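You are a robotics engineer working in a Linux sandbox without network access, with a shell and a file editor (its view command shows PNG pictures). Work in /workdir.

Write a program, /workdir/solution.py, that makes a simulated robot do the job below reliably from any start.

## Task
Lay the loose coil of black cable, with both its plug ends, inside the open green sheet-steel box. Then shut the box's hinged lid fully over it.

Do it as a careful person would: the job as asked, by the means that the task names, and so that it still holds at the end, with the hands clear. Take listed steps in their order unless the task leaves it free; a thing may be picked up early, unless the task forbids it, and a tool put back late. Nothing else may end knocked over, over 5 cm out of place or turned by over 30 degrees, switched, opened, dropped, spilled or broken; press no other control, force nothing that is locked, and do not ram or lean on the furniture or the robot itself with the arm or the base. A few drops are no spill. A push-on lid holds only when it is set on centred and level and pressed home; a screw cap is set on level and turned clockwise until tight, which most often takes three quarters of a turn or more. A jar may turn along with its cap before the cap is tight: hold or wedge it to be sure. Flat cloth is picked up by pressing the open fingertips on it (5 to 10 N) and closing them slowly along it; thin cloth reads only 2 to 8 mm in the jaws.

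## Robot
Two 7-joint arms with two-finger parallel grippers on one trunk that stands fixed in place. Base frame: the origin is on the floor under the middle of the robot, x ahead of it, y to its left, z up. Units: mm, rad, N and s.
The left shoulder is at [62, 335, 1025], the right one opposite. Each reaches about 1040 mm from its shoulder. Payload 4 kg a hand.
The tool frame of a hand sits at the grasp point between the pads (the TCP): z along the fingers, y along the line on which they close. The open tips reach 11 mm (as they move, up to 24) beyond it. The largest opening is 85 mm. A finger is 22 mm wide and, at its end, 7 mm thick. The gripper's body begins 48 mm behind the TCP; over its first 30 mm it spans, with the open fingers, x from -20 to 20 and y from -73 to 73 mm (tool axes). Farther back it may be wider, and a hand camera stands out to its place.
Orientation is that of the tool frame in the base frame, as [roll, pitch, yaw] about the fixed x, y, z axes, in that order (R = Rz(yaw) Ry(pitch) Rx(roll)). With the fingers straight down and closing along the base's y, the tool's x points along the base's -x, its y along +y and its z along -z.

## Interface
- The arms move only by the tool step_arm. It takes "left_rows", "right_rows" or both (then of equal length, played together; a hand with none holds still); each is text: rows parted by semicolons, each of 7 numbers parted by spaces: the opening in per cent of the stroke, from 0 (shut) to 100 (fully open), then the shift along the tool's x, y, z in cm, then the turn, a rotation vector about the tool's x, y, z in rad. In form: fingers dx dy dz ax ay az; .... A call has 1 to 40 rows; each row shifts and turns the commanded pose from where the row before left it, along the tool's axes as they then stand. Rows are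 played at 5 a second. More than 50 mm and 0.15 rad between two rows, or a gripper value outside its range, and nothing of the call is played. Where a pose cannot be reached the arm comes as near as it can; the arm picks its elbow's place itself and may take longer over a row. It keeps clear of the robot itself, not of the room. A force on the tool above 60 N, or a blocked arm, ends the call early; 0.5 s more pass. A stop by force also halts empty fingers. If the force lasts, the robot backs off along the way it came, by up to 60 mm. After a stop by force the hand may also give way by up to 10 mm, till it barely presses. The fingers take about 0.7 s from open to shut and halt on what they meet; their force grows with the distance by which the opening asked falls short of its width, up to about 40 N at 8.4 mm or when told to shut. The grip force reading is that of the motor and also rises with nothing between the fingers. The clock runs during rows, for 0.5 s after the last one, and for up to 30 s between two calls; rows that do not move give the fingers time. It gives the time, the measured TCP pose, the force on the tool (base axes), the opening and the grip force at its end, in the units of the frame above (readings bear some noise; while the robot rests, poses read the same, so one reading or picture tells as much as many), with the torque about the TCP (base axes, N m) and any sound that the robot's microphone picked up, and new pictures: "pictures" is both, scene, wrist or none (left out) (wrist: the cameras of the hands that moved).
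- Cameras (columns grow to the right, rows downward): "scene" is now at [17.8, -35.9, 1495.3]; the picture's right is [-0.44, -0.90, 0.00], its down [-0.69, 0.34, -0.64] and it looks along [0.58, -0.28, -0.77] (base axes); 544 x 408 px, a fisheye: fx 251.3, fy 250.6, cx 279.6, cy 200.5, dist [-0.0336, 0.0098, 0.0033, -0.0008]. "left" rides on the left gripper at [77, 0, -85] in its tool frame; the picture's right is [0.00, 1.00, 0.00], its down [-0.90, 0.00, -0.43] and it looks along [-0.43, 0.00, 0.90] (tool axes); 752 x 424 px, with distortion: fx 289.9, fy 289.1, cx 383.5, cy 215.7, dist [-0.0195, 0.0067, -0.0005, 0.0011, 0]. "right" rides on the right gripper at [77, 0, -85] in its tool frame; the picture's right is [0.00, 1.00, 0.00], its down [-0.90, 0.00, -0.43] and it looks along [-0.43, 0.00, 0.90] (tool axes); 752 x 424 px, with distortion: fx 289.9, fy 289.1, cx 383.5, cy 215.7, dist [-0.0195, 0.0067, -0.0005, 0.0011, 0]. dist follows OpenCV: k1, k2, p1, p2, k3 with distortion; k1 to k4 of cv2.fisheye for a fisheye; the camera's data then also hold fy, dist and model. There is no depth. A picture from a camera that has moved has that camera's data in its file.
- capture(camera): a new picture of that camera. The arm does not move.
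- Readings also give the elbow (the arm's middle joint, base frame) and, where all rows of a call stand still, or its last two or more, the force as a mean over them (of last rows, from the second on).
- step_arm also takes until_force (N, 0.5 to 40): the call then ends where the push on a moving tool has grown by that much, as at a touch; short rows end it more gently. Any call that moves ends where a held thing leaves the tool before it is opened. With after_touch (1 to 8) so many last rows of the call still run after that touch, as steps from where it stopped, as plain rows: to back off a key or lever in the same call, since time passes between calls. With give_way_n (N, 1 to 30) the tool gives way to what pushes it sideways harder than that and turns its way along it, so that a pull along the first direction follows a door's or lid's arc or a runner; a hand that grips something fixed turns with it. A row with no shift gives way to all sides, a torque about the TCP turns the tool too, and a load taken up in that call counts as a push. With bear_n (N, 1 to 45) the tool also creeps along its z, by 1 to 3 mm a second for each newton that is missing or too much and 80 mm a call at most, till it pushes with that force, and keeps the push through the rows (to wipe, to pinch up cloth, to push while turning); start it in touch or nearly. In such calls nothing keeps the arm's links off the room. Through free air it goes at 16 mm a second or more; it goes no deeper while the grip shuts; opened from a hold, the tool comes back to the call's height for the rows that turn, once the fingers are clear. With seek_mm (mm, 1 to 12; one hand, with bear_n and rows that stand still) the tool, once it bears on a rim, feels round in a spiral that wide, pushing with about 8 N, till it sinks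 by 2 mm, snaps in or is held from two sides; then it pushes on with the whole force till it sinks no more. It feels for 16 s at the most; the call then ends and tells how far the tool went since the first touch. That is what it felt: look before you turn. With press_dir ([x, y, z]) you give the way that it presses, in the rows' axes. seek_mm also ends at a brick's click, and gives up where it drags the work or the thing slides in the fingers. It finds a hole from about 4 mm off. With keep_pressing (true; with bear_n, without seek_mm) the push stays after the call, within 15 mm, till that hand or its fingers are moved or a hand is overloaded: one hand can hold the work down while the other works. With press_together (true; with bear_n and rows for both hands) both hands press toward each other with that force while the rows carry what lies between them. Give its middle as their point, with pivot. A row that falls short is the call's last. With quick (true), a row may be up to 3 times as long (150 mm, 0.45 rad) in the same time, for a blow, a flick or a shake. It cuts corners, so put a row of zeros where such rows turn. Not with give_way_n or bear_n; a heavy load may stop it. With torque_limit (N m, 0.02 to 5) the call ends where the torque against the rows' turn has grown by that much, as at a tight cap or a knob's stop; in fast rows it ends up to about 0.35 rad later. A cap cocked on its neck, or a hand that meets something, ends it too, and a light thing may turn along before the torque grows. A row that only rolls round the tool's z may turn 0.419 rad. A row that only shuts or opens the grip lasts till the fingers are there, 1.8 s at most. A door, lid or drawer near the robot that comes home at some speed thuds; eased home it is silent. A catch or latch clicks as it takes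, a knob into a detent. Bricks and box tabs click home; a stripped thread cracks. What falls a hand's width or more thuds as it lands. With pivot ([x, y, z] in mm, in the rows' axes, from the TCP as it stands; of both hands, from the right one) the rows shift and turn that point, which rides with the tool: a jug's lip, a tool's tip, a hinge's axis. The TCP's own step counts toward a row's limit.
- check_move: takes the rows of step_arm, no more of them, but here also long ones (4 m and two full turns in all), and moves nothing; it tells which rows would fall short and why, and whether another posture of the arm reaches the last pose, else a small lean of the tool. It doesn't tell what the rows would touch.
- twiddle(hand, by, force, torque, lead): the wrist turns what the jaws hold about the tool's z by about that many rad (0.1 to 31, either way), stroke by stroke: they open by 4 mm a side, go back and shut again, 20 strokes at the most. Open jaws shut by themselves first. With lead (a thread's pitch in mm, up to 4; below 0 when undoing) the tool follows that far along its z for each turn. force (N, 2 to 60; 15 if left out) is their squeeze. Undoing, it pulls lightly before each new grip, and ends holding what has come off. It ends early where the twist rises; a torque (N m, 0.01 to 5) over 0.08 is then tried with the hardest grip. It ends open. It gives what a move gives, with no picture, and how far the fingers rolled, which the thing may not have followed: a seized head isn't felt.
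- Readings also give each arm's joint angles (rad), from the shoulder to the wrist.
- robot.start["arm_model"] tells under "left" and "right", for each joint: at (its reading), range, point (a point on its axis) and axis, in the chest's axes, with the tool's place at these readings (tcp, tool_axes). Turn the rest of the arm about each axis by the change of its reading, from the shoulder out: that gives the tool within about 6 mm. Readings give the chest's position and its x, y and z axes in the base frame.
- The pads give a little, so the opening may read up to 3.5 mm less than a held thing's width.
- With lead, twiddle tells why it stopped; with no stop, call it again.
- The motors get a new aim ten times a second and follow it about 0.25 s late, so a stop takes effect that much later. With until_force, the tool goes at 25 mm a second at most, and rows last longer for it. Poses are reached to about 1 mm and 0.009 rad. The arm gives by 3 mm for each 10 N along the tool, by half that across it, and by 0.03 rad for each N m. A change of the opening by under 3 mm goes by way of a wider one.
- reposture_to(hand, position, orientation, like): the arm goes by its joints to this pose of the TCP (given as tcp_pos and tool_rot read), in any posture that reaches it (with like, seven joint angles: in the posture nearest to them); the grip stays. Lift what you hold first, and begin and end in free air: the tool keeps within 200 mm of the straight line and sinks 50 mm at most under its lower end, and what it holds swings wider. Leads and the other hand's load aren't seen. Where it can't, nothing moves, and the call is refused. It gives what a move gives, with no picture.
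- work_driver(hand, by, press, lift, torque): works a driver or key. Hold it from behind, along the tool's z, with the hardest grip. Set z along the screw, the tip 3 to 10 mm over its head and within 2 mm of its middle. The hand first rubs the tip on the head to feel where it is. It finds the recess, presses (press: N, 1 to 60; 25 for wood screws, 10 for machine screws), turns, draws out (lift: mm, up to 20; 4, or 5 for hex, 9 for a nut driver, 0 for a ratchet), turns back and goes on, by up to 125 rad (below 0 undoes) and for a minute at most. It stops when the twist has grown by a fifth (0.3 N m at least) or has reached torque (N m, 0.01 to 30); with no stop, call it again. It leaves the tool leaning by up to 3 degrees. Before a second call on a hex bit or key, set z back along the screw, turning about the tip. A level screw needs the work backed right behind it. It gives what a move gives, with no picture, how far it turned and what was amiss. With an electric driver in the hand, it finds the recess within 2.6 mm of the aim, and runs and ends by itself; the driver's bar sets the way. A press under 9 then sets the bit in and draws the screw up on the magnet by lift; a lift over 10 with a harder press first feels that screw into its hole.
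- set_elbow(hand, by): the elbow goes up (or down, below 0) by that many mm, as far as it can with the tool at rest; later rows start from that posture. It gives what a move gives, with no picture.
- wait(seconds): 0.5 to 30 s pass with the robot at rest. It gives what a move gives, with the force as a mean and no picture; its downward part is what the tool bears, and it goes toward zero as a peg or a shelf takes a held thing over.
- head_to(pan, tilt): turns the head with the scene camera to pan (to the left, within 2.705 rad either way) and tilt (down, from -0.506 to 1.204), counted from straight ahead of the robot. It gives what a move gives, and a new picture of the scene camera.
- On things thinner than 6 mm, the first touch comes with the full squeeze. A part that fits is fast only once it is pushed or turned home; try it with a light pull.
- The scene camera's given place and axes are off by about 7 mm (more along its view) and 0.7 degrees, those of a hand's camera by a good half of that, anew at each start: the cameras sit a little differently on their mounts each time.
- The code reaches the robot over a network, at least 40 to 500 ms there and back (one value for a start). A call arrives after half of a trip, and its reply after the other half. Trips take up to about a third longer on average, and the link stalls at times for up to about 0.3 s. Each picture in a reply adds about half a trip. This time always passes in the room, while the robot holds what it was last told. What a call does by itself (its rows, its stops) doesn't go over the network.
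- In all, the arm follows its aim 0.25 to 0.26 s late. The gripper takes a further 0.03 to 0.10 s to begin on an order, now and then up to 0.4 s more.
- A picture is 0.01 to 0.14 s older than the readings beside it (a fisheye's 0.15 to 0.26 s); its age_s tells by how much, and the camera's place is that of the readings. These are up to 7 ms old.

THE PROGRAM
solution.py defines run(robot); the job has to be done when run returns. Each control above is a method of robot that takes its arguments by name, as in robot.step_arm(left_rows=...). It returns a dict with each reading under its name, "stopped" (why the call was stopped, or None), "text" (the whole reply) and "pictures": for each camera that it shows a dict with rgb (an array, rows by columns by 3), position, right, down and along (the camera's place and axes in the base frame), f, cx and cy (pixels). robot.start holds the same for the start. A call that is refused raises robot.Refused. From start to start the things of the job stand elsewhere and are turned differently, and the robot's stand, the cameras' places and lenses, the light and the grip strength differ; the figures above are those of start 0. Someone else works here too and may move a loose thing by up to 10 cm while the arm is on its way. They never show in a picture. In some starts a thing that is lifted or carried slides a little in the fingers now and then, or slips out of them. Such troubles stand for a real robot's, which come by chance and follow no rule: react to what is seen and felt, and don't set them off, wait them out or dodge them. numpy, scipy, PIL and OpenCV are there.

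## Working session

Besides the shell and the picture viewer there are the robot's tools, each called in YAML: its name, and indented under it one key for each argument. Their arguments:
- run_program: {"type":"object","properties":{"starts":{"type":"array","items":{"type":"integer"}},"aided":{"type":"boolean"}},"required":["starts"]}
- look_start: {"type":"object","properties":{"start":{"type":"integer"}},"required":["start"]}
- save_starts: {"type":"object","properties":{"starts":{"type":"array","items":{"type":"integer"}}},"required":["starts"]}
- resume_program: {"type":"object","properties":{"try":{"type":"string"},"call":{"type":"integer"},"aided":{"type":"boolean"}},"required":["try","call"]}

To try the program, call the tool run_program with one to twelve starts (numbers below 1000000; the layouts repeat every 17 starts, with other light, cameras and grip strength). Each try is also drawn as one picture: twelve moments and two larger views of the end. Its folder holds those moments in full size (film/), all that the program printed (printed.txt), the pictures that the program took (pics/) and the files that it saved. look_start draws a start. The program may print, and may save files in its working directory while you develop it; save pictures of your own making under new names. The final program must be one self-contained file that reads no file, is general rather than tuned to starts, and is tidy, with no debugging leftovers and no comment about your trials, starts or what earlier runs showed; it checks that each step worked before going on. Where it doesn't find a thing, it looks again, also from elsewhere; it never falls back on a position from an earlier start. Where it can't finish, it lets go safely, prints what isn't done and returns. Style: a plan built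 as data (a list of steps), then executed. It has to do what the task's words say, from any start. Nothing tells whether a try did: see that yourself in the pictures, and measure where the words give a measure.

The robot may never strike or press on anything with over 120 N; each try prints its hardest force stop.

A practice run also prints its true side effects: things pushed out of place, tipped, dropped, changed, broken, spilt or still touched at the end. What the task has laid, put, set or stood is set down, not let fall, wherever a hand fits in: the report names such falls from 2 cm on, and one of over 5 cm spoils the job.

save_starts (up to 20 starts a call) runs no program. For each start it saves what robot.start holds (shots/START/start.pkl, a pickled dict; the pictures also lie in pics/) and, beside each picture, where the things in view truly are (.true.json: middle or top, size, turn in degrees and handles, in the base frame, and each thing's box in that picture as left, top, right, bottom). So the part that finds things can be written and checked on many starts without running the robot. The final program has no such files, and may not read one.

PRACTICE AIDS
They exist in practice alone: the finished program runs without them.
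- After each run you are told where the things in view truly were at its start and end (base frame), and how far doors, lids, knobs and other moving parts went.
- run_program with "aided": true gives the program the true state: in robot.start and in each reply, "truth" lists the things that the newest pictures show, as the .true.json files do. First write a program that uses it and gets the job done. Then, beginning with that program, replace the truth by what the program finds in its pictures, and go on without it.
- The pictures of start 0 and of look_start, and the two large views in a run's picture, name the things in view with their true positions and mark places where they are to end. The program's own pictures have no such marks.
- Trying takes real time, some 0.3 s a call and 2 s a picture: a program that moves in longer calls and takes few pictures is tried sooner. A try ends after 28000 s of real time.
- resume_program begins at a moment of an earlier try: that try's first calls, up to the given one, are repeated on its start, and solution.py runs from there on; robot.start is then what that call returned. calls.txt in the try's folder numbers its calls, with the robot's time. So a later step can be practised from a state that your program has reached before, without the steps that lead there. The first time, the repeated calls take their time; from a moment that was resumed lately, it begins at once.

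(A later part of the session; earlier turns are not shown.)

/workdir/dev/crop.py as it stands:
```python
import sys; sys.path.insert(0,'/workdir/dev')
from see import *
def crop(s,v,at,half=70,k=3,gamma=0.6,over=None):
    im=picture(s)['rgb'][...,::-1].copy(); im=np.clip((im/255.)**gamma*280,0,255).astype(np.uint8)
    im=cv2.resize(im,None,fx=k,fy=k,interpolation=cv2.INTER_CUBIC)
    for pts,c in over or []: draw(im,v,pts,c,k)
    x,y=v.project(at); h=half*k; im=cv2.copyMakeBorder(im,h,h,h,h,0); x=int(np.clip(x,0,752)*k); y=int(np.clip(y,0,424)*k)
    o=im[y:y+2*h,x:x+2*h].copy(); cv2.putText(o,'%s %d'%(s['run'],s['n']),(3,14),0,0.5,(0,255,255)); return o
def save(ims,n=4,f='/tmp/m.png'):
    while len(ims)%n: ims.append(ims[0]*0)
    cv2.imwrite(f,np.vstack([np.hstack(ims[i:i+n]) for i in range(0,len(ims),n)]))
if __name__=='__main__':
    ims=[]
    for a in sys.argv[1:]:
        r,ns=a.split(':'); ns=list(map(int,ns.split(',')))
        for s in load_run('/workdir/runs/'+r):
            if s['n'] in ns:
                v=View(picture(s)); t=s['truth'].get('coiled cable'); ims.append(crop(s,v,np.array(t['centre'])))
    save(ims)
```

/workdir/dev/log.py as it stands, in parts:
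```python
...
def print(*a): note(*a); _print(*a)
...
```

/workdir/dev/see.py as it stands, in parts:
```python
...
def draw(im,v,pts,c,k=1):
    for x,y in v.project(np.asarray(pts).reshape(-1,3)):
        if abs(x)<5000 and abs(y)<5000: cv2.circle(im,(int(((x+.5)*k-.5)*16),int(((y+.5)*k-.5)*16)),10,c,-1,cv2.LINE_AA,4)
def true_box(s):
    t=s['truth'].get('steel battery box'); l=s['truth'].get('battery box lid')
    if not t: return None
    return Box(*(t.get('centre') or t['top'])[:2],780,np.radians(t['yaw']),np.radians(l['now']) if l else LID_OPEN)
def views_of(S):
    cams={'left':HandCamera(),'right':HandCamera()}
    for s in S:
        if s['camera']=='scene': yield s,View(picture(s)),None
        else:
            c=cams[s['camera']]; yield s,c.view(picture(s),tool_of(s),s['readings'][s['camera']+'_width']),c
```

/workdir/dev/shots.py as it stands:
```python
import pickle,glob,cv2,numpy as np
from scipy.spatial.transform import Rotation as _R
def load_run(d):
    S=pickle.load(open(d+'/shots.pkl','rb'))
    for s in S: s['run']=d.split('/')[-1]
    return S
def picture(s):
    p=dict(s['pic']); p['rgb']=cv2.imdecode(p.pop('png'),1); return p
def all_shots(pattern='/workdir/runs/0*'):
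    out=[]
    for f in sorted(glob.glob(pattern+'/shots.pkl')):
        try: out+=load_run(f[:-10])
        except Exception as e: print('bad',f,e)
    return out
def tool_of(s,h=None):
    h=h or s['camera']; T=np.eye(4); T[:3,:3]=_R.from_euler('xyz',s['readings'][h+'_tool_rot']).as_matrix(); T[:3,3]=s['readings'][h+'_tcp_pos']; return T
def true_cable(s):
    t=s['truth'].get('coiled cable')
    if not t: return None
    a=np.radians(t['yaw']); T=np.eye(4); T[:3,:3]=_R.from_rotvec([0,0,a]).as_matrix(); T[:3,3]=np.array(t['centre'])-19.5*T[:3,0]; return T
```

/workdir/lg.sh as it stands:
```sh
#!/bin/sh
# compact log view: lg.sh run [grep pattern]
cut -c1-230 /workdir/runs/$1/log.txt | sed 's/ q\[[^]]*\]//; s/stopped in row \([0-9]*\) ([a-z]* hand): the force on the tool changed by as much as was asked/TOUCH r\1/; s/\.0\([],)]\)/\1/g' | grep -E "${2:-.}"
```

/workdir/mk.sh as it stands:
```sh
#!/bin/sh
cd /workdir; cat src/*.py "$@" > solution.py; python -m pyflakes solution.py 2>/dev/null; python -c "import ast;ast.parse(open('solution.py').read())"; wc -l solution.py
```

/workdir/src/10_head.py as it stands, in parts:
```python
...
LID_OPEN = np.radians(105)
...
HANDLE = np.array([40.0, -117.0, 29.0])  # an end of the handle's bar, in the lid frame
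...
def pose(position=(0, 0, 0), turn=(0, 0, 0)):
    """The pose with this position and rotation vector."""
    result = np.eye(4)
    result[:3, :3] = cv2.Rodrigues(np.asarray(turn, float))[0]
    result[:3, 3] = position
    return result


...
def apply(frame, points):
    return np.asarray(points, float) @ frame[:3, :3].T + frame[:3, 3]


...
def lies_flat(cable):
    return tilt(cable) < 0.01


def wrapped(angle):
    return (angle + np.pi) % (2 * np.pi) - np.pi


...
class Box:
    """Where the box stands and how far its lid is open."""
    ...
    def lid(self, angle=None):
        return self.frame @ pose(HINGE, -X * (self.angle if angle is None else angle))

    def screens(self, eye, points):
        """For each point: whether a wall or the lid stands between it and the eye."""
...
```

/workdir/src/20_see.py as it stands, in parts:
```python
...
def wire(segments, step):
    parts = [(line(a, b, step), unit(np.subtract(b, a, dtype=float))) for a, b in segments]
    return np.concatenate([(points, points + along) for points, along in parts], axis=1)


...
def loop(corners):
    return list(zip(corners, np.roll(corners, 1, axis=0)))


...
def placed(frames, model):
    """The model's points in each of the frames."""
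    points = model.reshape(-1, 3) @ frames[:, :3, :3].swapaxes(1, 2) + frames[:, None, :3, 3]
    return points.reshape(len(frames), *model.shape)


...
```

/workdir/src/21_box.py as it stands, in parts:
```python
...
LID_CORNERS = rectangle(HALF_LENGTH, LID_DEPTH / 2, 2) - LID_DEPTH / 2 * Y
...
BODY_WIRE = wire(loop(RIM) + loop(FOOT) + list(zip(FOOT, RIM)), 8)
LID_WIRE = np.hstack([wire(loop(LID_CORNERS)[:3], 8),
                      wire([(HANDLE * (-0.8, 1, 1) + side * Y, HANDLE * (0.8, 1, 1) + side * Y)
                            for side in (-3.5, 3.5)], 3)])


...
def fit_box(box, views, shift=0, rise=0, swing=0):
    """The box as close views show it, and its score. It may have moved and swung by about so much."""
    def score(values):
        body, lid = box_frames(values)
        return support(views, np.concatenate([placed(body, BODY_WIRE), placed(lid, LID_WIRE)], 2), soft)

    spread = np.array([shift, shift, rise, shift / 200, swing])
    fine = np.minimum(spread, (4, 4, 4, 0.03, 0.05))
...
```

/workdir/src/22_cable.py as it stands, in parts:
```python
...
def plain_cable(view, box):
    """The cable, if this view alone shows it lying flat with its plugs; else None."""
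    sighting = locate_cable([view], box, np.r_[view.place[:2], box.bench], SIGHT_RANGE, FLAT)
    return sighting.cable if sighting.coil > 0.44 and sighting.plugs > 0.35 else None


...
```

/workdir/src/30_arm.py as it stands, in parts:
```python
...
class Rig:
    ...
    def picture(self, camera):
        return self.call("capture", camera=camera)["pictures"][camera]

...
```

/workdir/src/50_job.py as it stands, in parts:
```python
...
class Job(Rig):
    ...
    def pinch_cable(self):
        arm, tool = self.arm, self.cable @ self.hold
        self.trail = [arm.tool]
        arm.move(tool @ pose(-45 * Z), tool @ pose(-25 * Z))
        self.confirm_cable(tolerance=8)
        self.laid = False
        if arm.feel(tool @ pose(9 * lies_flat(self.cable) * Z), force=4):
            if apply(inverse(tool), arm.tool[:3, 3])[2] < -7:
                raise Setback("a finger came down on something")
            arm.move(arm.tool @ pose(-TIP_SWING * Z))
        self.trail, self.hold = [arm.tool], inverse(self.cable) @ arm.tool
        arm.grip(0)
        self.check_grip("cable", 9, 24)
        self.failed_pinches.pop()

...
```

resume_program:
  try: "runs/013_start19"
  call: 42
  aided: true

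```text
start 19: the program ran to its end; ended at 155 s after 14 calls; force stops 0; side effects: tin lid is still touched; picture: runs/019_start19/film.png
truly, at the start (base frame, mm): coiled cable middle [456.0, 166.0, 787.0], turned 30.0 degrees; steel battery box top [658.0, -120.0, 783.0], turned -45.0 degrees; battery box lid middle [724.0, -54.0, 927.0], turned to 105.0 degrees (shut 0.0, open 105.0)
truly, at the end (base frame, mm): battery box lid middle [654.0, -121.0, 859.0], turned to 0.0 degrees (shut 0.0, open 105.0); steel battery box middle [656.0, -120.0, 817.0], turned -46.0 degrees; orange left-turning propeller middle [761.0, 54.0, 783.0], turned -126.0 degrees; orange right-turning propeller middle [851.0, -57.0, 783.0], turned -89.0 degrees; capacitor middle [935.0, -127.0, 790.0], turned -125.0 degrees; green left-turning propeller middle [889.0, 52.0, 783.0], turned -163.0 degrees; spare battery connector middle [966.0, -99.0, 784.0], turned 176.0 degrees; purple battery plug middle [983.0, -79.0, 784.0], turned 141.0 degrees; purple standoff middle [997.0, -70.0, 783.0], turned 135.0 degrees; battery lead middle [1016.0, -131.0, 790.0]; white parts tray middle [779.0, 247.0, 797.0], turned 137.0 degrees; battery lead middle [1022.0, -126.0, 790.0]; transmitter model wheel middle [919.0, 181.0, 847.0], turned to -0.0 degrees (shut 0.0, open 360.0)
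truly, parts that move: battery box lid turns from 0 (shut) to 105 (open) degrees: 105 at the start, -0 to 105 on the way, 0 at the end; transmitter model wheel turns from 0 (shut) to 360 (open) degrees: -0 at the start, -0 to -0 on the way, -0 at the end; pitch stick turns from 0 (shut) to 24 (open) degrees: -0.1 at the start, -0.1 to -0.1 on the way, -0.1 at the end; roll stick turns from 0 (shut) to 22 (open) degrees: -0 at the start, -0 to -0 on the way, -0 at the end; throttle stick turns from -24 (shut) to 24 (open) degrees: -24 at the start, -24 to -24 on the way, -24 at the end; yaw stick turns from 0 (shut) to 22 (open) degrees: -0 at the start, -0 to -0 on the way, -0 at the end
   [ 604.2 -125.9  906.3] [-0.8 -2.1  0.5] [ -1.   0. -10.]  [652.0, -121.0, 817.0] 0 -46.0 [703.0, -71.0, 856.0] 10.8 []
   [ 605.5 -125.3  901.8] [-1.5 -1.8 -1.7] [ 5. -1.  3.]  [655.0, -119.0, 817.0] 0 -46.0 [706.0, -69.0, 856.0] 8.5 []
   [ 604.9 -125.7  900.4] [-2.1 -0.2 -0.7] [ 4. -3. -4.]  [655.0, -119.0, 817.0] 0 -46.0 [706.0, -69.0, 856.0] 7.8 []
   [ 604.5 -126.7  898.3] [ 0.1 -0.3 -0.6] [ 1.  8. -8.]  [655.0, -120.0, 817.0] 0 -45.0 [706.0, -69.0, 856.0] 6.7 []
   [ 604.3 -127.8  896.9] [ 0.3  1.7 -1.6] [-1. -3.  5.]  [655.0, -120.0, 817.0] 0 -45.0 [706.0, -70.0, 856.0] 6.0 []
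   [ 603.4 -127.9  895.8] [ 1.3 -0.1 -0.3] [ 2.  3. 12.]  [654.0, -120.0, 817.0] 0 -46.0 [705.0, -70.0, 856.0] 5.4 []
   [ 602.3 -128.6  893.1] [ 0.3 -0.5 -2. ] [-3.  1.  2.]  [654.0, -120.0, 817.0] 0 -46.0 [705.0, -70.0, 856.0] 4.0 []
   [ 602.4 -128.5  893.3] [-2.1 -1.6  0. ] [4. 5. 1.]  [654.0, -120.0, 817.0] 0 -46.0 [705.0, -70.0, 856.0] 4.2 []
   [ 603.5 -127.8  889.7] [-0.8 -2.8 -0.5] [-3.  5. -8.]  [656.0, -119.0, 817.0] 0 -45.0 [707.0, -68.0, 856.0] 2.2 []
   [ 602.5 -128.3  887.2] [ 1.8 -0.1 -1.5] [ 0.  0. -6.]  [656.0, -119.0, 817.0] 0 -45.0 [707.0, -68.0, 856.0] 1.0 []
   [ 601.5 -130.6  886.5] [ 0.2  0.6 -1.9] [-1.  4.  4.]  [654.0, -121.0, 817.0] 0 -45.0 [705.0, -70.0, 856.0] 0.6 []
   [ 600.7 -130.6  885.1] [ 0.7 -3.3 -0.3] [4. 2. 3.]  [654.0, -121.0, 817.0] 0 -45.0 [705.0, -70.0, 856.0] 0.1 []
   [ 601.3 -129.2  885. ] [-3.1 -0.5  0. ] [ 3. 10.  1.]  [655.0, -120.0, 817.0] 0 -46.0 [706.0, -70.0, 856.0] -0.0 []
   [ 602.2 -129.4  885.1] [-0.6 -1.4 -1.1] [7. 7. 2.] stopped in [656.0, -120.0, 817.0] 0 -46.0 [707.0, -70.0, 856.0] 0.0 []
```

```bash
cd /workdir && ./mk.sh dev/log.py && grep -c underlies solution.py
```

```text
1327 solution.py
5
```

resume_program:
  try: "runs/010_start20"
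  call: 42
  aided: true

```text
start 20: the program ran to its end; ended at 470 s after 90 calls; force stops 0; side effects: none; picture: runs/020_start20/film.png
truly, at the start (base frame, mm): coiled cable middle [379.0, 93.0, 787.0], turned 143.0 degrees; steel battery box top [693.0, -85.0, 783.0], turned -45.0 degrees; battery box lid middle [759.0, -19.0, 927.0], turned to 105.0 degrees (shut 0.0, open 105.0)
truly, at the end (base frame, mm): battery box lid middle [693.0, -84.0, 859.0], turned to -0.0 degrees (shut 0.0, open 105.0)
truly, parts that move: battery box lid turns from 0 (shut) to 105 (open) degrees: 105 at the start, -0 to 105 on the way, -0 at the end; arm switch turns from -16 (shut) to 16 (open) degrees: -16 at the start, -16 to -16 on the way, -16 at the end; beeper switch turns from -16 (shut) to 16 (open) degrees: -16 at the start, -16 to -16 on the way, -16 at the end
The cable lies in the box and the lid is shut.
```

resume_program:
  try: "runs/010_start19"
  call: 38
  aided: true

```text
start 19: the program ran to its end; ended at 404 s after 90 calls; force stops 0; side effects: none; picture: runs/021_start19/film.png
truly, at the start (base frame, mm): coiled cable middle [456.0, 166.0, 787.0], turned 30.0 degrees; steel battery box top [658.0, -120.0, 783.0], turned -45.0 degrees; battery box lid middle [724.0, -54.0, 927.0], turned to 105.0 degrees (shut 0.0, open 105.0)
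truly, at the end (base frame, mm): battery box lid middle [655.0, -122.0, 859.0], turned to -0.0 degrees (shut 0.0, open 105.0)
truly, parts that move: battery box lid turns from 0 (shut) to 105 (open) degrees: 105 at the start, -0 to 105 on the way, -0 at the end; beeper switch turns from -16 (shut) to 16 (open) degrees: -16 at the start, -16 to -16 on the way, -16 at the end; transmitter model wheel turns from 0 (shut) to 360 (open) degrees: -0 at the start, -0 to -0 on the way, -0 at the end; arm switch turns from -16 (shut) to 16 (open) degrees: -16 at the start, -16 to -16 on the way, -16 at the end; pitch stick turns from 0 (shut) to 24 (open) degrees: -0.1 at the start, -0.1 to -0.1 on the way, -0.1 at the end; roll stick turns from 0 (shut) to 22 (open) degrees: -0 at the start, -0 to -0 on the way, -0 at the end; transmitter back key slides from 0 (shut) to 1 (open) mm: -0 at the start, -0 to -0 on the way, -0 at the end; transmitter cal key slides from 0 (shut) to 1 (open) mm: -0 at the start, -0 to -0 on the way, -0 at the end
Could not see the whole cable inside the box: it is not in the box yet.
The cable lies in the box and the lid is shut.
```

```bash
cd /workdir && ./lg.sh 020_start20 'Could|>|set_cable|let_go|pinch|lift|carry|reach_for_cable' | cut -c1-170 | head -60
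```

```text
      > locate_box [716.  -67.1 758.8] yaw 314.2 lid 105.0 ERR [ 23.   17.9 -21.2] 2.3s
      > fit_box score 0.58 [693.  -87.1 777.6] yaw 315.8 lid 105.0 ERR [-0.  -2.1 -2.4] 0.7s
      > locate_cable score 0.57 coil 0.36 plugs 0.56 at [670.7 -59.  787.6] yaw -44 tilt 0 ERR [ 3.7  0.  -3.4] -4 1.2s
      > locate_cable score 0.47 coil 0.38 plugs 0.26 at [829.1 283.7 784.6] yaw 32 tilt 0 ERR [162.1 342.7  -6.4] 72 1.2s
      > locate_cable score 0.61 coil 0.42 plugs 0.45 at [666.6 -57.2 787.6] yaw -40 tilt 0 ERR [-0.4  1.8 -3.4] 0 1.2s
      > locate_cable score 0.65 coil 0.44 plugs 0.49 at [668.5 -56.9 787.6] yaw -40 tilt 0 ERR [ 1.5  2.1 -3.4] -0 1.8s
      > locate_cable score 0.43 coil 0.34 plugs 0.25 at [391.2 -14.  784.6] yaw -61 tilt 0 ERR [-275.8   45.    -6.4] -21 1.9s
      > locate_cable score 0.46 coil 0.36 plugs 0.27 at [972.7  98.3 784.6] yaw -66 tilt 0 ERR [305.7 157.3  -6.4] -26 2.0s
      > locate_cable score 0.41 coil 0.31 plugs 0.31 at [433.9 -60.9 784.6] yaw -20 tilt 0 ERR [-233.1   -1.9   -6.4] 20 1.8s
      > locate_cable score 0.52 coil 0.46 plugs 0.14 at [ 880.5 -294.9  784.6] yaw 97 tilt 0 ERR [ 213.5 -235.9   -6.4] 137 1.8s
      > locate_cable score 0.45 coil 0.36 plugs 0.24 at [ 538.6 -153.6  784.6] yaw -41 tilt 0 ERR [-128.4  -94.6   -6.4] -1 1.8s
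      > locate_cable score 0.27 coil 0.23 plugs 0.16 at [531.6 237.7 784.6] yaw 118 tilt 0 ERR [-135.4  296.7   -6.4] 158 6.8s
      > locate_cable score 0.33 coil 0.29 plugs 0.13 at [524.1 225.6 791.6] yaw 145 tilt 22 ERR [-142.9  284.6    0.6] -175 35.5s
      > locate_cable score 0.57 coil 0.41 plugs 0.40 at [668.8 -57.4 787.6] yaw -41 tilt 0 ERR [ 1.8  1.6 -3.4] -1 1.7s
      > locate_cable score 0.36 coil 0.32 plugs 0.14 at [692.9 -63.6 787.6] yaw -171 tilt 0 ERR [25.9 -4.6 -3.4] -131 5.0s
      > locate_cable score 0.35 coil 0.31 plugs 0.12 at [679.7 -92.  830.2] yaw -90 tilt 41 ERR [ 12.7 -33.   39.2] -50 26.8s
      > locate_cable score 0.63 coil 0.43 plugs 0.46 at [667.9 -57.5 787.6] yaw -43 tilt 0 ERR [ 0.9  1.5 -3.4] -3 1.9s
      > locate_cable score 0.60 coil 0.41 plugs 0.45 at [669.7 -57.7 787.6] yaw -44 tilt 0 ERR [ 2.7  1.3 -3.4] -4 6.4s
      > locate_cable score 0.60 coil 0.41 plugs 0.48 at [667.7 -57.5 791.4] yaw -42 tilt 5 ERR [0.7 1.5 0.4] -2 33.2s
      > plan_transfer right around 316 lean 0.12 AGAIN turn 0.0 goal tilt 0.00 4.7s
 55  351.9 reach_for_cable r [647.3, -172.5, 1118.2] w84.9 F[-0.1, 0.3, -0.4]  
 56  366.4 reach_for_cable r [525.2, -131.9, 1117.3] w84.9 F[0, 0.2, -1]  
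 57  369.1 reach_for_cable r [666.6, -76.9, 882.4] w36.4 F[-0.7, 0.1, -0.7]  
 58        reach_for_cable PIC right ([667, -59, 791], -40, 0) ([693, -85, 817], -45) 105.0
      > follow_cable score 0.66 coil 0.43 plugs 0.53 at [668.  -58.2 787.6] yaw -41 tilt 0 ERR [ 1.   0.8 -3.4] -1 0.7s
 59  372.5 pinch_cable r [659.7, -79.1, 833.3] w36.4 F[0.1, 0.5, 0.6]  
 60        pinch_cable PIC right ([667, -59, 791], -40, 0) ([693, -85, 817], -45) 105.0
      > follow_cable score 0.42 coil 0.30 plugs 0.40 at [671.6 -58.3 787.6] yaw -42 tilt 0 ERR [ 4.6  0.7 -3.4] -2 0.7s
 61  377.1 pinch_cable r [658.3, -75.7, 809] w36.4 F[0.2, 0.2, 1] TOUCH r8 
 62  377.9 pinch_cable r [659, -75.5, 811.9] w36.4 F[0.3, -0.6, 0.1]  
 63  380.2 pinch_cable r [658.9, -75.5, 811.7] w14.0 F[0.3, -0.4, 0.5]  
 64  381.3 lift_cable r [658.8, -77.1, 834.6] w14.0 F[-0.3, -0.2, 0.1]  
 65  382.2 carry_cable r [659.3, -73.9, 832.6] w14.0 F[0, 0.4, -0.5]  
 66  385.3 set_cable_down r [671.2, -84.7, 811.7] w14.0 F[0.4, -0.2, 0.2] TOUCH r12 
 67  386.2 set_cable_down r [671.5, -85.2, 812.6] w14.0 F[0.6, -0.1, -0.7]  
 68  387.9 set_cable_down r [671.5, -85.1, 812.7] w31.8 F[0.8, -0.1, 0.4]  
 69  389.3 set_cable_down r [673.6, -85.2, 910.2] w31.8 F[0.6, -1.1, -0.4]  
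      > locate_cable score 0.79 coil 0.50 plugs 0.57 at [683.8 -68.9 787.6] yaw -49 tilt 0 ERR [ 0.8  0.1 -3.4] -1 1.8s
      > fit_box score 0.51 [694.6 -85.8 778.2] yaw 315.6 lid 104.6 ERR [ 1.6 -0.8 -1.8] 0.9s
      > fit_box score 0.48 [693.3 -84.3 780.7] yaw 315.0 lid 105.6 ERR [0.3 0.7 0.7] 1.2s
      > fit_lid [693.5 -82.8 780.7] yaw 314.8 lid -0.0 ERR [-0.5  0.2  0.7] 4.2s
```

```bash
cd /workdir && cat > dev/stats2.py <<'E'
import re,sys,glob,numpy as np
R=[]
for d in sorted(sum((glob.glob('/workdir/runs/%s_*'%a) for a in sys.argv[1:]),[])):
    prev=''
    for l in open(d+'/log.txt'):
        m=re.match(r'\s+> locate_cable score ([-\d.]+) coil ([-\d.]+) plugs ([-\d.]+) at \[(.*?)\].*ERR \[(.*?)\] ([-\d]+) ([\d.]+)s',l)
        if m and 'PIC' in prev and float(m[7])<3.5:
            e=np.array(m[5].split(),float); ok=np.linalg.norm(e)<14 and abs(int(m[6]))<15
            R.append((ok,float(m[2]),float(m[3]),d[-11:],abs(e[2])>15))
        prev=l
print('true',sorted([(c,p) for ok,c,p,d,_ in R if ok],key=sum)[:22],sum(r[0] for r in R))
print('false',sorted([(c,p,d,a) for ok,c,p,d,a in R if not ok and p>0.27],key=lambda r:-r[0]-r[1])[:16],sum(not r[0] for r in R))
E
python dev/stats2.py 011 012 013 015 016 017 018 020 021
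```

```text
true [(0.41, 0.4), (0.46, 0.36), (0.42, 0.45), (0.43, 0.46), (0.38, 0.53), (0.36, 0.56), (0.51, 0.42), (0.59, 0.34), (0.44, 0.49), (0.59, 0.39), (0.64, 0.36), (0.46, 0.55), (0.46, 0.58), (0.59, 0.46), (0.5, 0.57), (0.74, 0.34), (0.68, 0.42), (0.75, 0.35), (0.75, 0.35), (0.74, 0.37), (0.71, 0.41), (0.69, 0.43)] 87
false [(0.68, 0.55, '013_start18', np.False_), (0.67, 0.52, '013_start18', np.False_), (0.65, 0.52, '013_start18', np.False_), (0.61, 0.28, '015_start27', np.True_), (0.49, 0.29, '/011_start1', np.False_), (0.36, 0.39, '017_start23', np.True_), (0.46, 0.29, '017_start23', np.True_), (0.44, 0.3, '017_start23', np.True_), (0.35, 0.37, '015_start27', np.True_), (0.44, 0.28, '016_start19', np.True_), (0.37, 0.31, '017_start23', np.True_), (0.35, 0.32, '016_start19', np.True_), (0.35, 0.32, '017_start23', np.True_), (0.35, 0.29, '015_start27', np.True_), (0.27, 0.36, '016_start19', np.True_), (0.31, 0.31, '020_start20', np.False_)] 63
```

```bash
cd /workdir && ./lg.sh 013_start18 'locate_cable|follow|Could|fit_box' | cut -c1-150; grep -h "locate_cable.*plugs 0.3[0-6]" runs/01[1-3]_*/log.txt | cut -c1-130
```

```text
      > fit_box score 0.57 [ 654.7 -118.7  794.7] yaw 314.1 lid 105.0 ERR [-3.3  1.3 14.7] 0.7s
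      > locate_cable score 0.40 coil 0.35 plugs 0.16 at [ 380.2 -149.1  801.7] yaw 139 tilt 0 ERR [-133.8 -318.1   14.7] -129 1.6s
      > locate_cable score 1.01 coil 0.67 plugs 0.52 at [514.3 163.7 801.7] yaw -96 tilt 0 ERR [ 0.3 -5.3 14.7] -4 1.7s
      > follow_cable score 1.09 coil 0.70 plugs 0.55 at [507.  171.7 801.7] yaw -91 tilt 0 ERR [-7.   2.7 14.7] 1 0.7s
      > follow_cable score 0.20 coil 0.19 plugs 0.08 at [525.3 175.  801.7] yaw -90 tilt 0 ERR [ 50.3 -28.   14.7] 4 0.5s
Could not pinch the coil: the cable no longer lies where it was seen.
      > locate_cable score 0.98 coil 0.65 plugs 0.52 at [459.2 214.7 801.7] yaw -96 tilt 0 ERR [-1.8 -0.3 14.7] -2 1.7s
      > follow_cable score 1.06 coil 0.74 plugs 0.44 at [453.6 220.5 801.7] yaw -94 tilt 0 ERR [-7.4  5.5 14.7] 0 0.7s
      > follow_cable score 0.79 coil 0.60 plugs 0.32 at [452.  221.4 801.7] yaw -94 tilt 0 ERR [-9.   6.4 14.7] -0 0.7s
      > fit_box score 0.28 [ 637.7 -121.1  794.7] yaw 314.4 lid 105.0 ERR [-20.3  -1.1  14.7] 0.8s
      > locate_cable score 1.05 coil 0.68 plugs 0.55 at [ 661.6 -130.3  804.7] yaw -56 tilt 0 ERR [-8.4  0.7 13.7] -0 1.6s
      > fit_box score 0.58 [ 656.5 -120.3  781.7] yaw 315.0 lid 105.4 ERR [-1.5 -0.3  1.7] 0.5s
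      > fit_box score 0.55 [ 656.2 -120.2  781.5] yaw 314.8 lid 105.8 ERR [-1.8 -0.2  1.5] 1.0s
      > locate_cable score 0.87 coil 0.64 plugs 0.36 at [458.2 198.5 782.1] yaw -84 tilt 0 ERR [ 0.2  2.5 -4.9] 11 1.0s
      > locate_cable score 0.99 coil 0.74 plugs 0.34 at [ 675.  -128.2  785.1] yaw -41 tilt 0 ERR [ 2.   1.8 -5.9] -5 1.5s
      > locate_cable score 0.79 coil 0.59 plugs 0.34 at [496.6 162.9 785.4] yaw -130 tilt 0 ERR [ 2.6 -1.1 -1.6] 9 1.6s
```

```bash
cd /workdir && for d in runs/01[1-8]_* runs/02[01]_*; do grep -m1 "> fit_box" $d/log.txt | sed "s|.*ERR|$d|"; done | awk '{printf "%s  ", $0} NR%3==0{print ""}'; echo; cat dev/see.py; cat > dev/tb18.py <<'E'
import sys,glob; sys.path.insert(0,'/workdir/dev')
from crop import *
for s,v,c in views_of(load_run('/workdir/runs/013_start18')):
    print(s['n'],s['step'],s['camera'],c.shift if c else None)
    if s['step']=='find_box' and s['box'] is not None:
        t=s['truth']['steel battery box']; T=np.r_[(t.get('centre') or t['top'])[:2],780,np.radians(t['yaw']),LID_OPEN]
        ims=[]
        for b in (Box(*s['box']),Box(*T)):
            g,sc=fit_box(b,[v],shift=25,rise=20); print(b.values,g.values,sc)
            im=picture(s)['rgb'][...,::-1].copy(); im=cv2.resize(im,None,fx=2,fy=2,interpolation=cv2.INTER_CUBIC)
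            draw(im,v,np.vstack([apply(g.frame,BODY_WIRE[0]),apply(g.lid(),LID_WIRE[0])]),(0,255,255),2); ims.append(im[:700,400:1150])
        save(ims,2)
    if s['n']>16: break
E
OMP_NUM_THREADS=1 python dev/tb18.py
```

```text
runs/011_start0 [ 1.9 -0.7 -4.5] 0.7s  runs/011_start1 [ 1.7  1.9 -4.9] 0.6s  runs/012_start2 [ 3.2 -0.8 -5.3] 0.5s  
runs/012_start3 [ 2.6  0.6 -6.9] 0.6s  runs/012_start4 [ 2.5  0.1 -4.4] 0.5s  runs/012_start5 [ 4.1 -0.8 -4.2] 0.8s  
runs/012_start6 [ 2.2  0.6 -5. ] 0.5s  runs/012_start7 [ 2.6  0.1 -3.3] 0.5s  runs/012_start8 [ 2.5 -1.1 -5.2] 0.7s  
runs/012_start9 [-0.9 -0.1 -4.1] 0.5s  runs/013_start10 [ 2.1  0.4 -2.8] 0.7s  runs/013_start11 [-1.   2.6 -1.2] 0.6s  
runs/013_start12 [ 0.7 -0.1 -3.7] 0.7s  runs/013_start13 [ 4.  -0.3 -4. ] 0.8s  runs/013_start14 [ 3.  -0.1 -0.6] 0.9s  
runs/013_start15 [ 1.7 -0.5 -2.7] 0.8s  runs/013_start16 [ 0.9 -0.7  0. ] 0.8s  runs/013_start17 [ 0.8  2.4 -1.6] 0.9s  
runs/013_start18 [-3.3  1.3 14.7] 0.7s  runs/013_start19 [ 1.3 -0.8 -2.6] 0.8s  runs/013_start20 [ 1.6 -1.7 -1.9] 0.8s  
runs/013_start21 [ 2.7  0.1 -4.6] 0.8s  runs/015_start27 [ 0.2  6.  -0.2] 0.8s  runs/016_start19 [ 1.1 -1.  -3.2] 0.8s  
runs/017_start23 [ 3.6 -2.  -1.2] 0.6s  runs/018_start20 [ 0.1 -2.  -1.1] 0.8s  runs/020_start20 [-0.  -2.1 -2.4] 0.7s  
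runs/021_start19 [ 0.8 -1.2 -1.6] 0.6s  
import sys,time; sys.path.insert(0,'/workdir/dev')
from shots import *
import glob
exec(''.join(open(f).read() for f in sorted(glob.glob('/workdir/src/[12]*.py'))))
np.set_printoptions(precision=1,suppress=True,linewidth=190)
def draw(im,v,pts,c,k=1):
    for x,y in v.project(np.asarray(pts).reshape(-1,3)):
        if abs(x)<5000 and abs(y)<5000: cv2.circle(im,(int(((x+.5)*k-.5)*16),int(((y+.5)*k-.5)*16)),10,c,-1,cv2.LINE_AA,4)
def true_box(s):
    t=s['truth'].get('steel battery box'); l=s['truth'].get('battery box lid')
    if not t: return None
    return Box(*(t.get('centre') or t['top'])[:2],780,np.radians(t['yaw']),np.radians(l['now']) if l else LID_OPEN)
def views_of(S):
    cams={'left':HandCamera(),'right':HandCamera()}
    for s in S:
        if s['camera']=='scene': yield s,View(picture(s)),None
        else:
            c=cams[s['camera']]; yield s,c.view(picture(s),tool_of(s),s['readings'][s['camera']+'_width']),c
1 find_box scene None
2 find_box right [-0.4 -1.9 -9.1]
3 find_box left [ 1.5  1.  -1.3]
8 find_box right [-0.7 -2.  -9.2]
[ 658.4 -115.7  793.2    5.5    1.8] [ 654.7 -118.7  794.7    5.5    1.8] 0.5675805
[ 658.  -120.   780.    -0.8    1.8] [ 656.8 -118.3  783.6   -0.8    1.8] 0.56521344
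9 find_cable right [-0.8 -2.  -9.3]
11 find_cable right [-0.6 -2.4 -9.1]
15 reach_for_cable right [-0.7 -2.2 -9. ]
17 pinch_cable right [-0.7 -2.1 -9. ]grep: runs/014_start12/log.txt: No such file or directory
```

View /tmp/m.png

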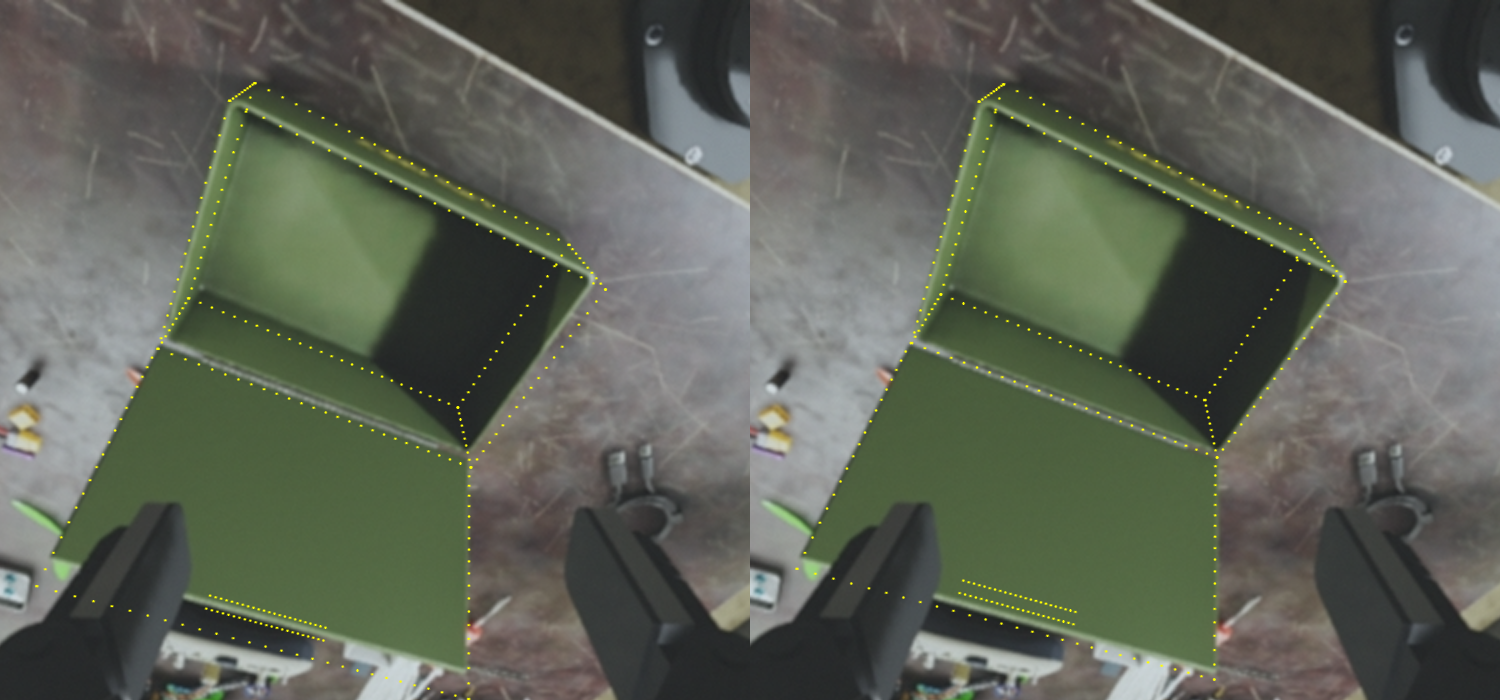

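```bash
cd /workdir && python - <<'E'
def sub(f,a,b):
    s=open(f).read(); assert s.count(a)==1,(f,a,s.count(a)); open(f,'w').write(s.replace(a,b))
B='src/21_box.py'
sub(B,'''LID_WIRE = np.hstack([wire(loop(LID_CORNERS)[:3], 8),
                      wire([(HANDLE * (-0.8, 1, 1) + side * Y, HANDLE * (0.8, 1, 1) + side * Y)
                            for side in (-3.5, 3.5)], 3)])
''','''BARE_LID_WIRE = wire(loop(LID_CORNERS)[:3], 8)
HANDLE_WIRE = wire([(HANDLE * (-0.8, 1, 1) + side * Y, HANDLE * (0.8, 1, 1) + side * Y) for side in (-3.5, 3.5)], 3)
LID_WIRE = np.hstack([BARE_LID_WIRE, HANDLE_WIRE])
''')
sub(B,'''placed(lid, LID_WIRE)], 2), soft)

    spread''','''placed(lid, lid_wire)], 2), soft)

    handle_hidden = box.screens(views[-1].place, apply(box.lid(), HANDLE * (0, 1, 1)))
    lid_wire = BARE_LID_WIRE if handle_hidden else LID_WIRE
    spread''')
sub('src/50_job.py','pose(9 * lies_flat(self.cable) * Z)','pose(20 * lies_flat(self.cable) * Z)')
E
cat > dev/tfirst.py <<'E'
import sys,glob; sys.path.insert(0,'/workdir/dev')
from crop import *
R=[]; rng=np.random.default_rng(0)
for d in sorted(sum((glob.glob('/workdir/runs/%s_*'%a) for a in sys.argv[1:]),[])):
  for s,v,c in views_of(load_run(d)):
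    if s['step']=='find_box' and s['box'] is not None:
        T=true_box(s); o=[]
        for k in range(3):
            b=s['box'].copy()
            if k: b[:4]=T.values[:4]+rng.normal(size=4)*(18,18,18,0.08)
            b=Box(*b); g,sc=fit_box(b,[v],shift=25,rise=20); e=g.values-T.values; e[3]=np.degrees(wrapped(e[3])); R.append([*e[:4],sc])
            o.append('%s %.2f h%d'%(e[:4],sc,b.screens(v.place,apply(b.lid(),HANDLE*(0,1,1)))))
        print(d[-11:],*o); break
R=np.array(R); np.set_printoptions(precision=2); print(R.mean(0),R.std(0),R.min(0),R.max(0))
E
OMP_NUM_THREADS=1 python dev/tfirst.py 011 012 013 015 016 017 020
```

```text
/011_start0 [ 1.4 -0.7 -3.   0.6] 0.68 h1 [ 1.4 -0.7 -3.   0.6] 0.68 h1 [ 1.4 -0.7 -3.   0.6] 0.68 h1
/011_start1 [ 0.7  1.8 -1.8  0.2] 0.65 h1 [ 0.7  1.7 -1.8  0.2] 0.65 h1 [ 0.7  1.8 -1.8  0.2] 0.65 h1
/012_start2 [ 2.1 -0.7 -2.   0.3] 0.66 h1 [ 2.2 -0.6 -2.2  0.3] 0.66 h1 [ 2.2 -0.7 -2.   0.3] 0.66 h1
/012_start3 [ 1.9  0.3 -2.8  0.1] 0.66 h1 [ 1.9  0.3 -2.8  0. ] 0.66 h1 [ 1.9  0.3 -2.8  0.1] 0.66 h1
/012_start4 [ 1.7  0.3 -2.   0.7] 0.68 h1 [ 1.7  0.3 -2.   0.7] 0.68 h1 [ 1.7  0.4 -2.   0.7] 0.68 h1
/012_start5 [ 2.9 -0.6 -1.9  0.9] 0.67 h1 [ 2.9 -0.6 -2.   0.9] 0.67 h1 [ 2.8 -0.6 -1.9  0.9] 0.67 h1
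/012_start6 [ 1.4  0.7 -2.  -0.1] 0.67 h1 [ 1.4  0.7 -2.  -0.1] 0.67 h1 [ 1.4  0.7 -2.  -0.1] 0.67 h1
/012_start7 [ 2.6 -0.4 -2.1  0.7] 0.67 h1 [ 2.6 -0.4 -2.2  0.7] 0.67 h1 [ 2.6 -0.4 -2.1  0.7] 0.67 h1
/012_start8 [ 1.5 -1.3 -3.5  0.6] 0.66 h1 [ 1.5 -1.3 -3.6  0.6] 0.66 h1 [ 1.5 -1.3 -3.5  0.6] 0.66 h1
/012_start9 [-1.5 -0.3 -2.2  0.5] 0.68 h1 [-1.5 -0.3 -2.2  0.5] 0.68 h1 [-1.6 -0.3 -2.2  0.5] 0.68 h1
013_start10 [ 2.   0.4 -2.2  0.2] 0.68 h1 [ 2.   0.4 -2.1  0.2] 0.68 h1 [ 2.   0.4 -2.1  0.2] 0.68 h1
013_start11 [-0.7  2.6 -2.6  0.5] 0.66 h1 [-0.7  2.6 -2.6  0.5] 0.66 h1 [-0.7  2.5 -2.5  0.5] 0.66 h1
013_start12 [ 0.7 -0.2 -2.8  0.4] 0.65 h1 [ 0.6 -0.3 -2.8  0.4] 0.65 h1 [ 0.7 -0.3 -2.8  0.4] 0.65 h1
013_start13 [ 4.  -0.3 -4.1  1.1] 0.65 h1 [ 4.  -0.3 -4.1  1.1] 0.65 h1 [ 4.  -0.3 -4.1  1.1] 0.65 h1
013_start14 [ 3.   0.  -0.9  0.3] 0.61 h1 [ 3.   0.  -0.9  0.3] 0.61 h1 [ 3.   0.  -0.9  0.3] 0.61 h1
013_start15 [ 1.9 -0.4 -2.2  0.5] 0.65 h1 [ 1.8 -0.5 -2.3  0.5] 0.65 h1 [ 1.8 -0.5 -2.2  0.5] 0.65 h1
013_start16 [ 0.9 -0.6 -1.1  0.3] 0.68 h1 [ 0.9 -0.5 -1.1  0.3] 0.68 h1 [ 0.9 -0.5 -1.1  0.3] 0.68 h1
013_start17 [ 0.6  2.4 -0.6  0.5] 0.65 h1 [ 0.6  2.5 -0.6  0.5] 0.65 h1 [ 0.7  2.4 -0.6  0.5] 0.65 h1
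013_start18 [-1.6  1.5 -4.1 -0.3] 0.65 h1 [-1.6  1.5 -4.1 -0.2] 0.65 h1 [-1.6  1.5 -4.1 -0.3] 0.65 h1
013_start19 [ 1.3 -0.8 -2.3  0.7] 0.68 h1 [ 1.3 -0.9 -2.3  0.7] 0.68 h1 [ 1.3 -0.9 -2.4  0.7] 0.68 h1
013_start20 [ 1.8 -1.6 -3.5  1. ] 0.66 h1 [ 1.8 -1.6 -3.5  0.9] 0.66 h1 [ 1.8 -1.6 -3.5  0.9] 0.66 h1
013_start21 [ 2.8  0.1 -4.3  0.7] 0.64 h1 [ 2.8  0.1 -4.4  0.7] 0.64 h1 [ 2.7  0.1 -4.4  0.7] 0.64 h1
015_start27 [ 0.2  6.1 -0.6 -1. ] 0.63 h1 [ 0.2  6.1 -0.6 -1. ] 0.63 h1 [ 0.2  6.1 -0.6 -1. ] 0.63 h1
016_start19 [ 1.1 -1.2 -2.   0.7] 0.67 h1 [ 1.1 -1.2 -2.   0.7] 0.67 h1 [ 1.1 -1.2 -1.9  0.7] 0.67 h1
017_start23 [ 3.4 -1.6 -2.4  0.1] 0.65 h1 [ 3.4 -1.6 -2.4  0.1] 0.65 h1 [ 3.4 -1.6 -2.4  0.1] 0.65 h1
020_start20 [-0.1 -2.1 -2.4  0.8] 0.66 h1 [-0.  -2.1 -2.4  0.8] 0.66 h1 [-0.  -2.1 -2.4  0.8] 0.66 h1
[ 1.38  0.12 -2.37  0.42  0.66] [1.36 1.65 0.97 0.42 0.02] [-1.61 -2.11 -4.4  -0.97  0.61] [ 3.99  6.09 -0.58  1.11  0.68]
```

```bash
cd /workdir && sed -i 's/if sighting.coil > 0.44 and sighting.plugs > 0.35 else None/if sighting.plugs > 0.32 and sighting.coil * sighting.plugs > 0.18 else None/' src/22_cable.py && grep -n "0.18 else" src/22_cable.py && ./mk.sh dev/log.py; grep -n "PIC" runs/010_start25/log.txt | cut -c1-120 | awk -F'PIC' '{print $1 substr($2,7,42)}' | uniq -f3 | head; grep -n "PIC" runs/010_start33/log.txt | cut -c1-120 | awk -F'PIC' '{print $1 substr($2,7,42)}' | uniq -f3 | head -20
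```

```text
81:    return sighting.cable if sighting.plugs > 0.32 and sighting.coil * sighting.plugs > 0.18 else None
1329 solution.py
1:  1        _run  ([434.0, -5.0, 787.0], 137.0, 0) ([622.0,
2:  2        _run ([434.0, -5.0, 787.0], 137.0, 0) ([622.0, 
3:  3        _run  ([434.0, -5.0, 787.0], 137.0, 0) ([622.0,
16: 16        _run  ([434.0, -4.0, 787.0], 134.0, 0) ([622.0,
21: 21        _run  ([495.0, -36.0, 787.0], 119.0, 0) ([622.0
43: 41        _run  ([500.0, -34.0, 787.0], 116.0, 0) ([622.0
57: 54        _run  ([505.0, -34.0, 787.0], 111.0, 0) ([622.0
71: 67        _run  ([509.0, -34.0, 787.0], 107.0, 0) ([622.0
85: 80        _run  ([511.0, -34.0, 787.0], 105.0, 0) ([622.0
90: 85        _run  ([585.0, -121.0, 791.0], 15.0, 0) ([622.0
1:  1        _run  ([448.0, -3.0, 787.0], -54.0, 0) ([658.0,
2:  2        _run ([448.0, -3.0, 787.0], -54.0, 0) ([658.0, 
3:  3        _run  ([448.0, -3.0, 787.0], -54.0, 0) ([658.0,
15: 15        _run  ([445.0, -2.0, 787.0], -56.0, 0) ([658.0,
20: 20        _run  ([525.0, -15.0, 787.0], 112.0, 0) ([658.0
40: 38        _run  ([530.0, -15.0, 787.0], 106.0, 0) ([658.0
45: 43        _run  ([558.0, 9.0, 787.0], 5.0, 0) ([658.0, -1
67: 63        _run  ([557.0, 5.0, 787.0], 1.0, 0) ([658.0, -1
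72: 68        _run  ([630.0, -102.0, 791.0], -53.0, 0) ([658.
```

resume_program:
  try: "runs/010_start25"
  call: 98
  aided: true

```text
start 25: the program ran to its end; ended at 333 s after 47 calls; force stops 0; side effects: none; picture: runs/022_start25/film.png
truly, at the start (base frame, mm): coiled cable middle [434.0, -5.0, 787.0], turned 137.0 degrees; steel battery box top [622.0, -156.0, 783.0], turned -45.0 degrees; battery box lid middle [688.0, -89.0, 927.0], turned to 105.0 degrees (shut 0.0, open 105.0); red screwdriver middle [663.0, 258.0, 792.0], turned -140.0 degrees; orange left-turning propeller middle [725.0, 18.0, 783.0], turned -126.0 degrees; steel battery box middle [622.0, -156.0, 817.0], turned -45.0 degrees; white parts tray middle [744.0, 212.0, 797.0], turned 137.0 degrees; steel tweezers middle [667.0, 354.0, 782.0], turned 141.0 degrees
truly, at the end (base frame, mm): battery box lid middle [620.0, -154.0, 859.0], turned to -0.0 degrees (shut 0.0, open 105.0)
truly, parts that move: battery box lid turns from 0 (shut) to 105 (open) degrees: 105 at the start, -0 to 105 on the way, -0 at the end; beeper switch turns from -16 (shut) to 16 (open) degrees: -16 at the start, -16 to -16 on the way, -16 at the end; transmitter model wheel turns from 0 (shut) to 360 (open) degrees: -0 at the start, -0 to -0 on the way, -0 at the end; pitch stick turns from 0 (shut) to 24 (open) degrees: -0.1 at the start, -0.1 to -0.1 on the way, -0.1 at the end; roll stick turns from 0 (shut) to 22 (open) degrees: -0 at the start, -0 to -0 on the way, -0 at the end
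39 ease_lid_home ['heard: thud']
The cable lies in the box and the lid is shut.
```

resume_program:
  try: "runs/010_start33"
  call: 75
  aided: true

```text
start 33: the program ran to its end; ended at 356 s after 47 calls; force stops 0; side effects: none; picture: runs/023_start33/film.png
truly, at the start (base frame, mm): coiled cable middle [448.0, -3.0, 787.0], turned -54.0 degrees; steel battery box top [658.0, -120.0, 783.0], turned -45.0 degrees; battery box lid middle [724.0, -54.0, 927.0], turned to 105.0 degrees (shut 0.0, open 105.0); steel battery box middle [658.0, -120.0, 817.0], turned -45.0 degrees
truly, at the end (base frame, mm): battery box lid middle [656.0, -122.0, 859.0], turned to -0.0 degrees (shut 0.0, open 105.0)
truly, parts that move: battery box lid turns from 0 (shut) to 105 (open) degrees: 105 at the start, 0 to 105 on the way, -0 at the end; transmitter model wheel turns from 0 (shut) to 360 (open) degrees: -0 at the start, -0 to -0 on the way, -0 at the end; roll stick turns from 0 (shut) to 22 (open) degrees: -0 at the start, -0 to -0 on the way, -0 at the end; beeper switch turns from -16 (shut) to 16 (open) degrees: -16 at the start, -16 to -16 on the way, -16 at the end; front left motor turns from 0 (shut) to 360 (open) degrees: -0 at the start, -0 to -0 on the way, -0 at the end
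The cable lies in the box and the lid is shut.
```

resume_program:
  try: "runs/010_start22"
  call: 147
  aided: true

```text
start 22: the program ran to its end; ended at 462 s after 91 calls; force stops 0; side effects: none; picture: runs/024_start22/film.png
truly, at the start (base frame, mm): coiled cable middle [536.0, 142.0, 787.0], turned 153.0 degrees; steel battery box top [658.0, -120.0, 783.0], turned -45.0 degrees; battery box lid middle [724.0, -54.0, 927.0], turned to 105.0 degrees (shut 0.0, open 105.0)
truly, at the end (base frame, mm): coiled cable middle [696.0, -168.0, 791.0], turned -72.0 degrees; steel battery box top [691.0, -150.0, 783.0], turned -74.0 degrees; battery box lid middle [773.0, -126.0, 929.0], turned to 98.7 degrees (shut 0.0, open 105.0); steel battery box middle [691.0, -150.0, 817.0], turned -74.0 degrees; orange right-turning propeller middle [851.0, -57.0, 783.0], turned -89.0 degrees; orange left-turning propeller middle [761.0, 54.0, 783.0], turned -126.0 degrees; capacitor middle [935.0, -127.0, 790.0], turned -125.0 degrees; green left-turning propeller middle [889.0, 52.0, 783.0], turned -163.0 degrees
truly, parts that move: battery box lid turns from 0 (shut) to 105 (open) degrees: 105 at the start, 98.7 to 105 on the way, 98.7 at the end; transmitter model wheel turns from 0 (shut) to 360 (open) degrees: -0 at the start, -0 to -0 on the way, -0 at the end; pitch stick turns from 0 (shut) to 24 (open) degrees: -0.1 at the start, -0.1 to -0.1 on the way, -0.1 at the end; roll stick turns from 0 (shut) to 22 (open) degrees: -0 at the start, -0 to -0 on the way, -0 at the end; throttle stick turns from -24 (shut) to 24 (open) degrees: -24 at the start, -24 to -24 on the way, -24 at the end; yaw stick turns from 0 (shut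) to 22 (open) degrees: -0 at the start, -0 to -0 on the way, -0 at the end; beeper switch turns from -16 (shut) to 16 (open) degrees: -16 at the start, -16 to -16 on the way, -16 at the end; transmitter select key slides from 0 (shut) to 1 (open) mm: -0 at the start, -0 to -0 on the way, -0 at the end
Could not reach for the lid's handle: neither hand can lead the lid down.
Could not reach for the lid's handle: neither hand can lead the lid down.
Could not reach for the lid's handle: neither hand can lead the lid down.
Could not reach for the lid's handle: neither hand can lead the lid down.
Could not reach for the lid's handle: neither hand can lead the lid down.
Could not reach for the lid's handle: neither hand can lead the lid down.
Could not reach for the lid's handle: neither hand can lead the lid down.
Could not reach for the lid's handle: neither hand can lead the lid down.
Not done: reach for the lid's handle; grip the handle; lower the lid; ease the lid home; look at the lid; see the lid shut; take the hands clear.
```

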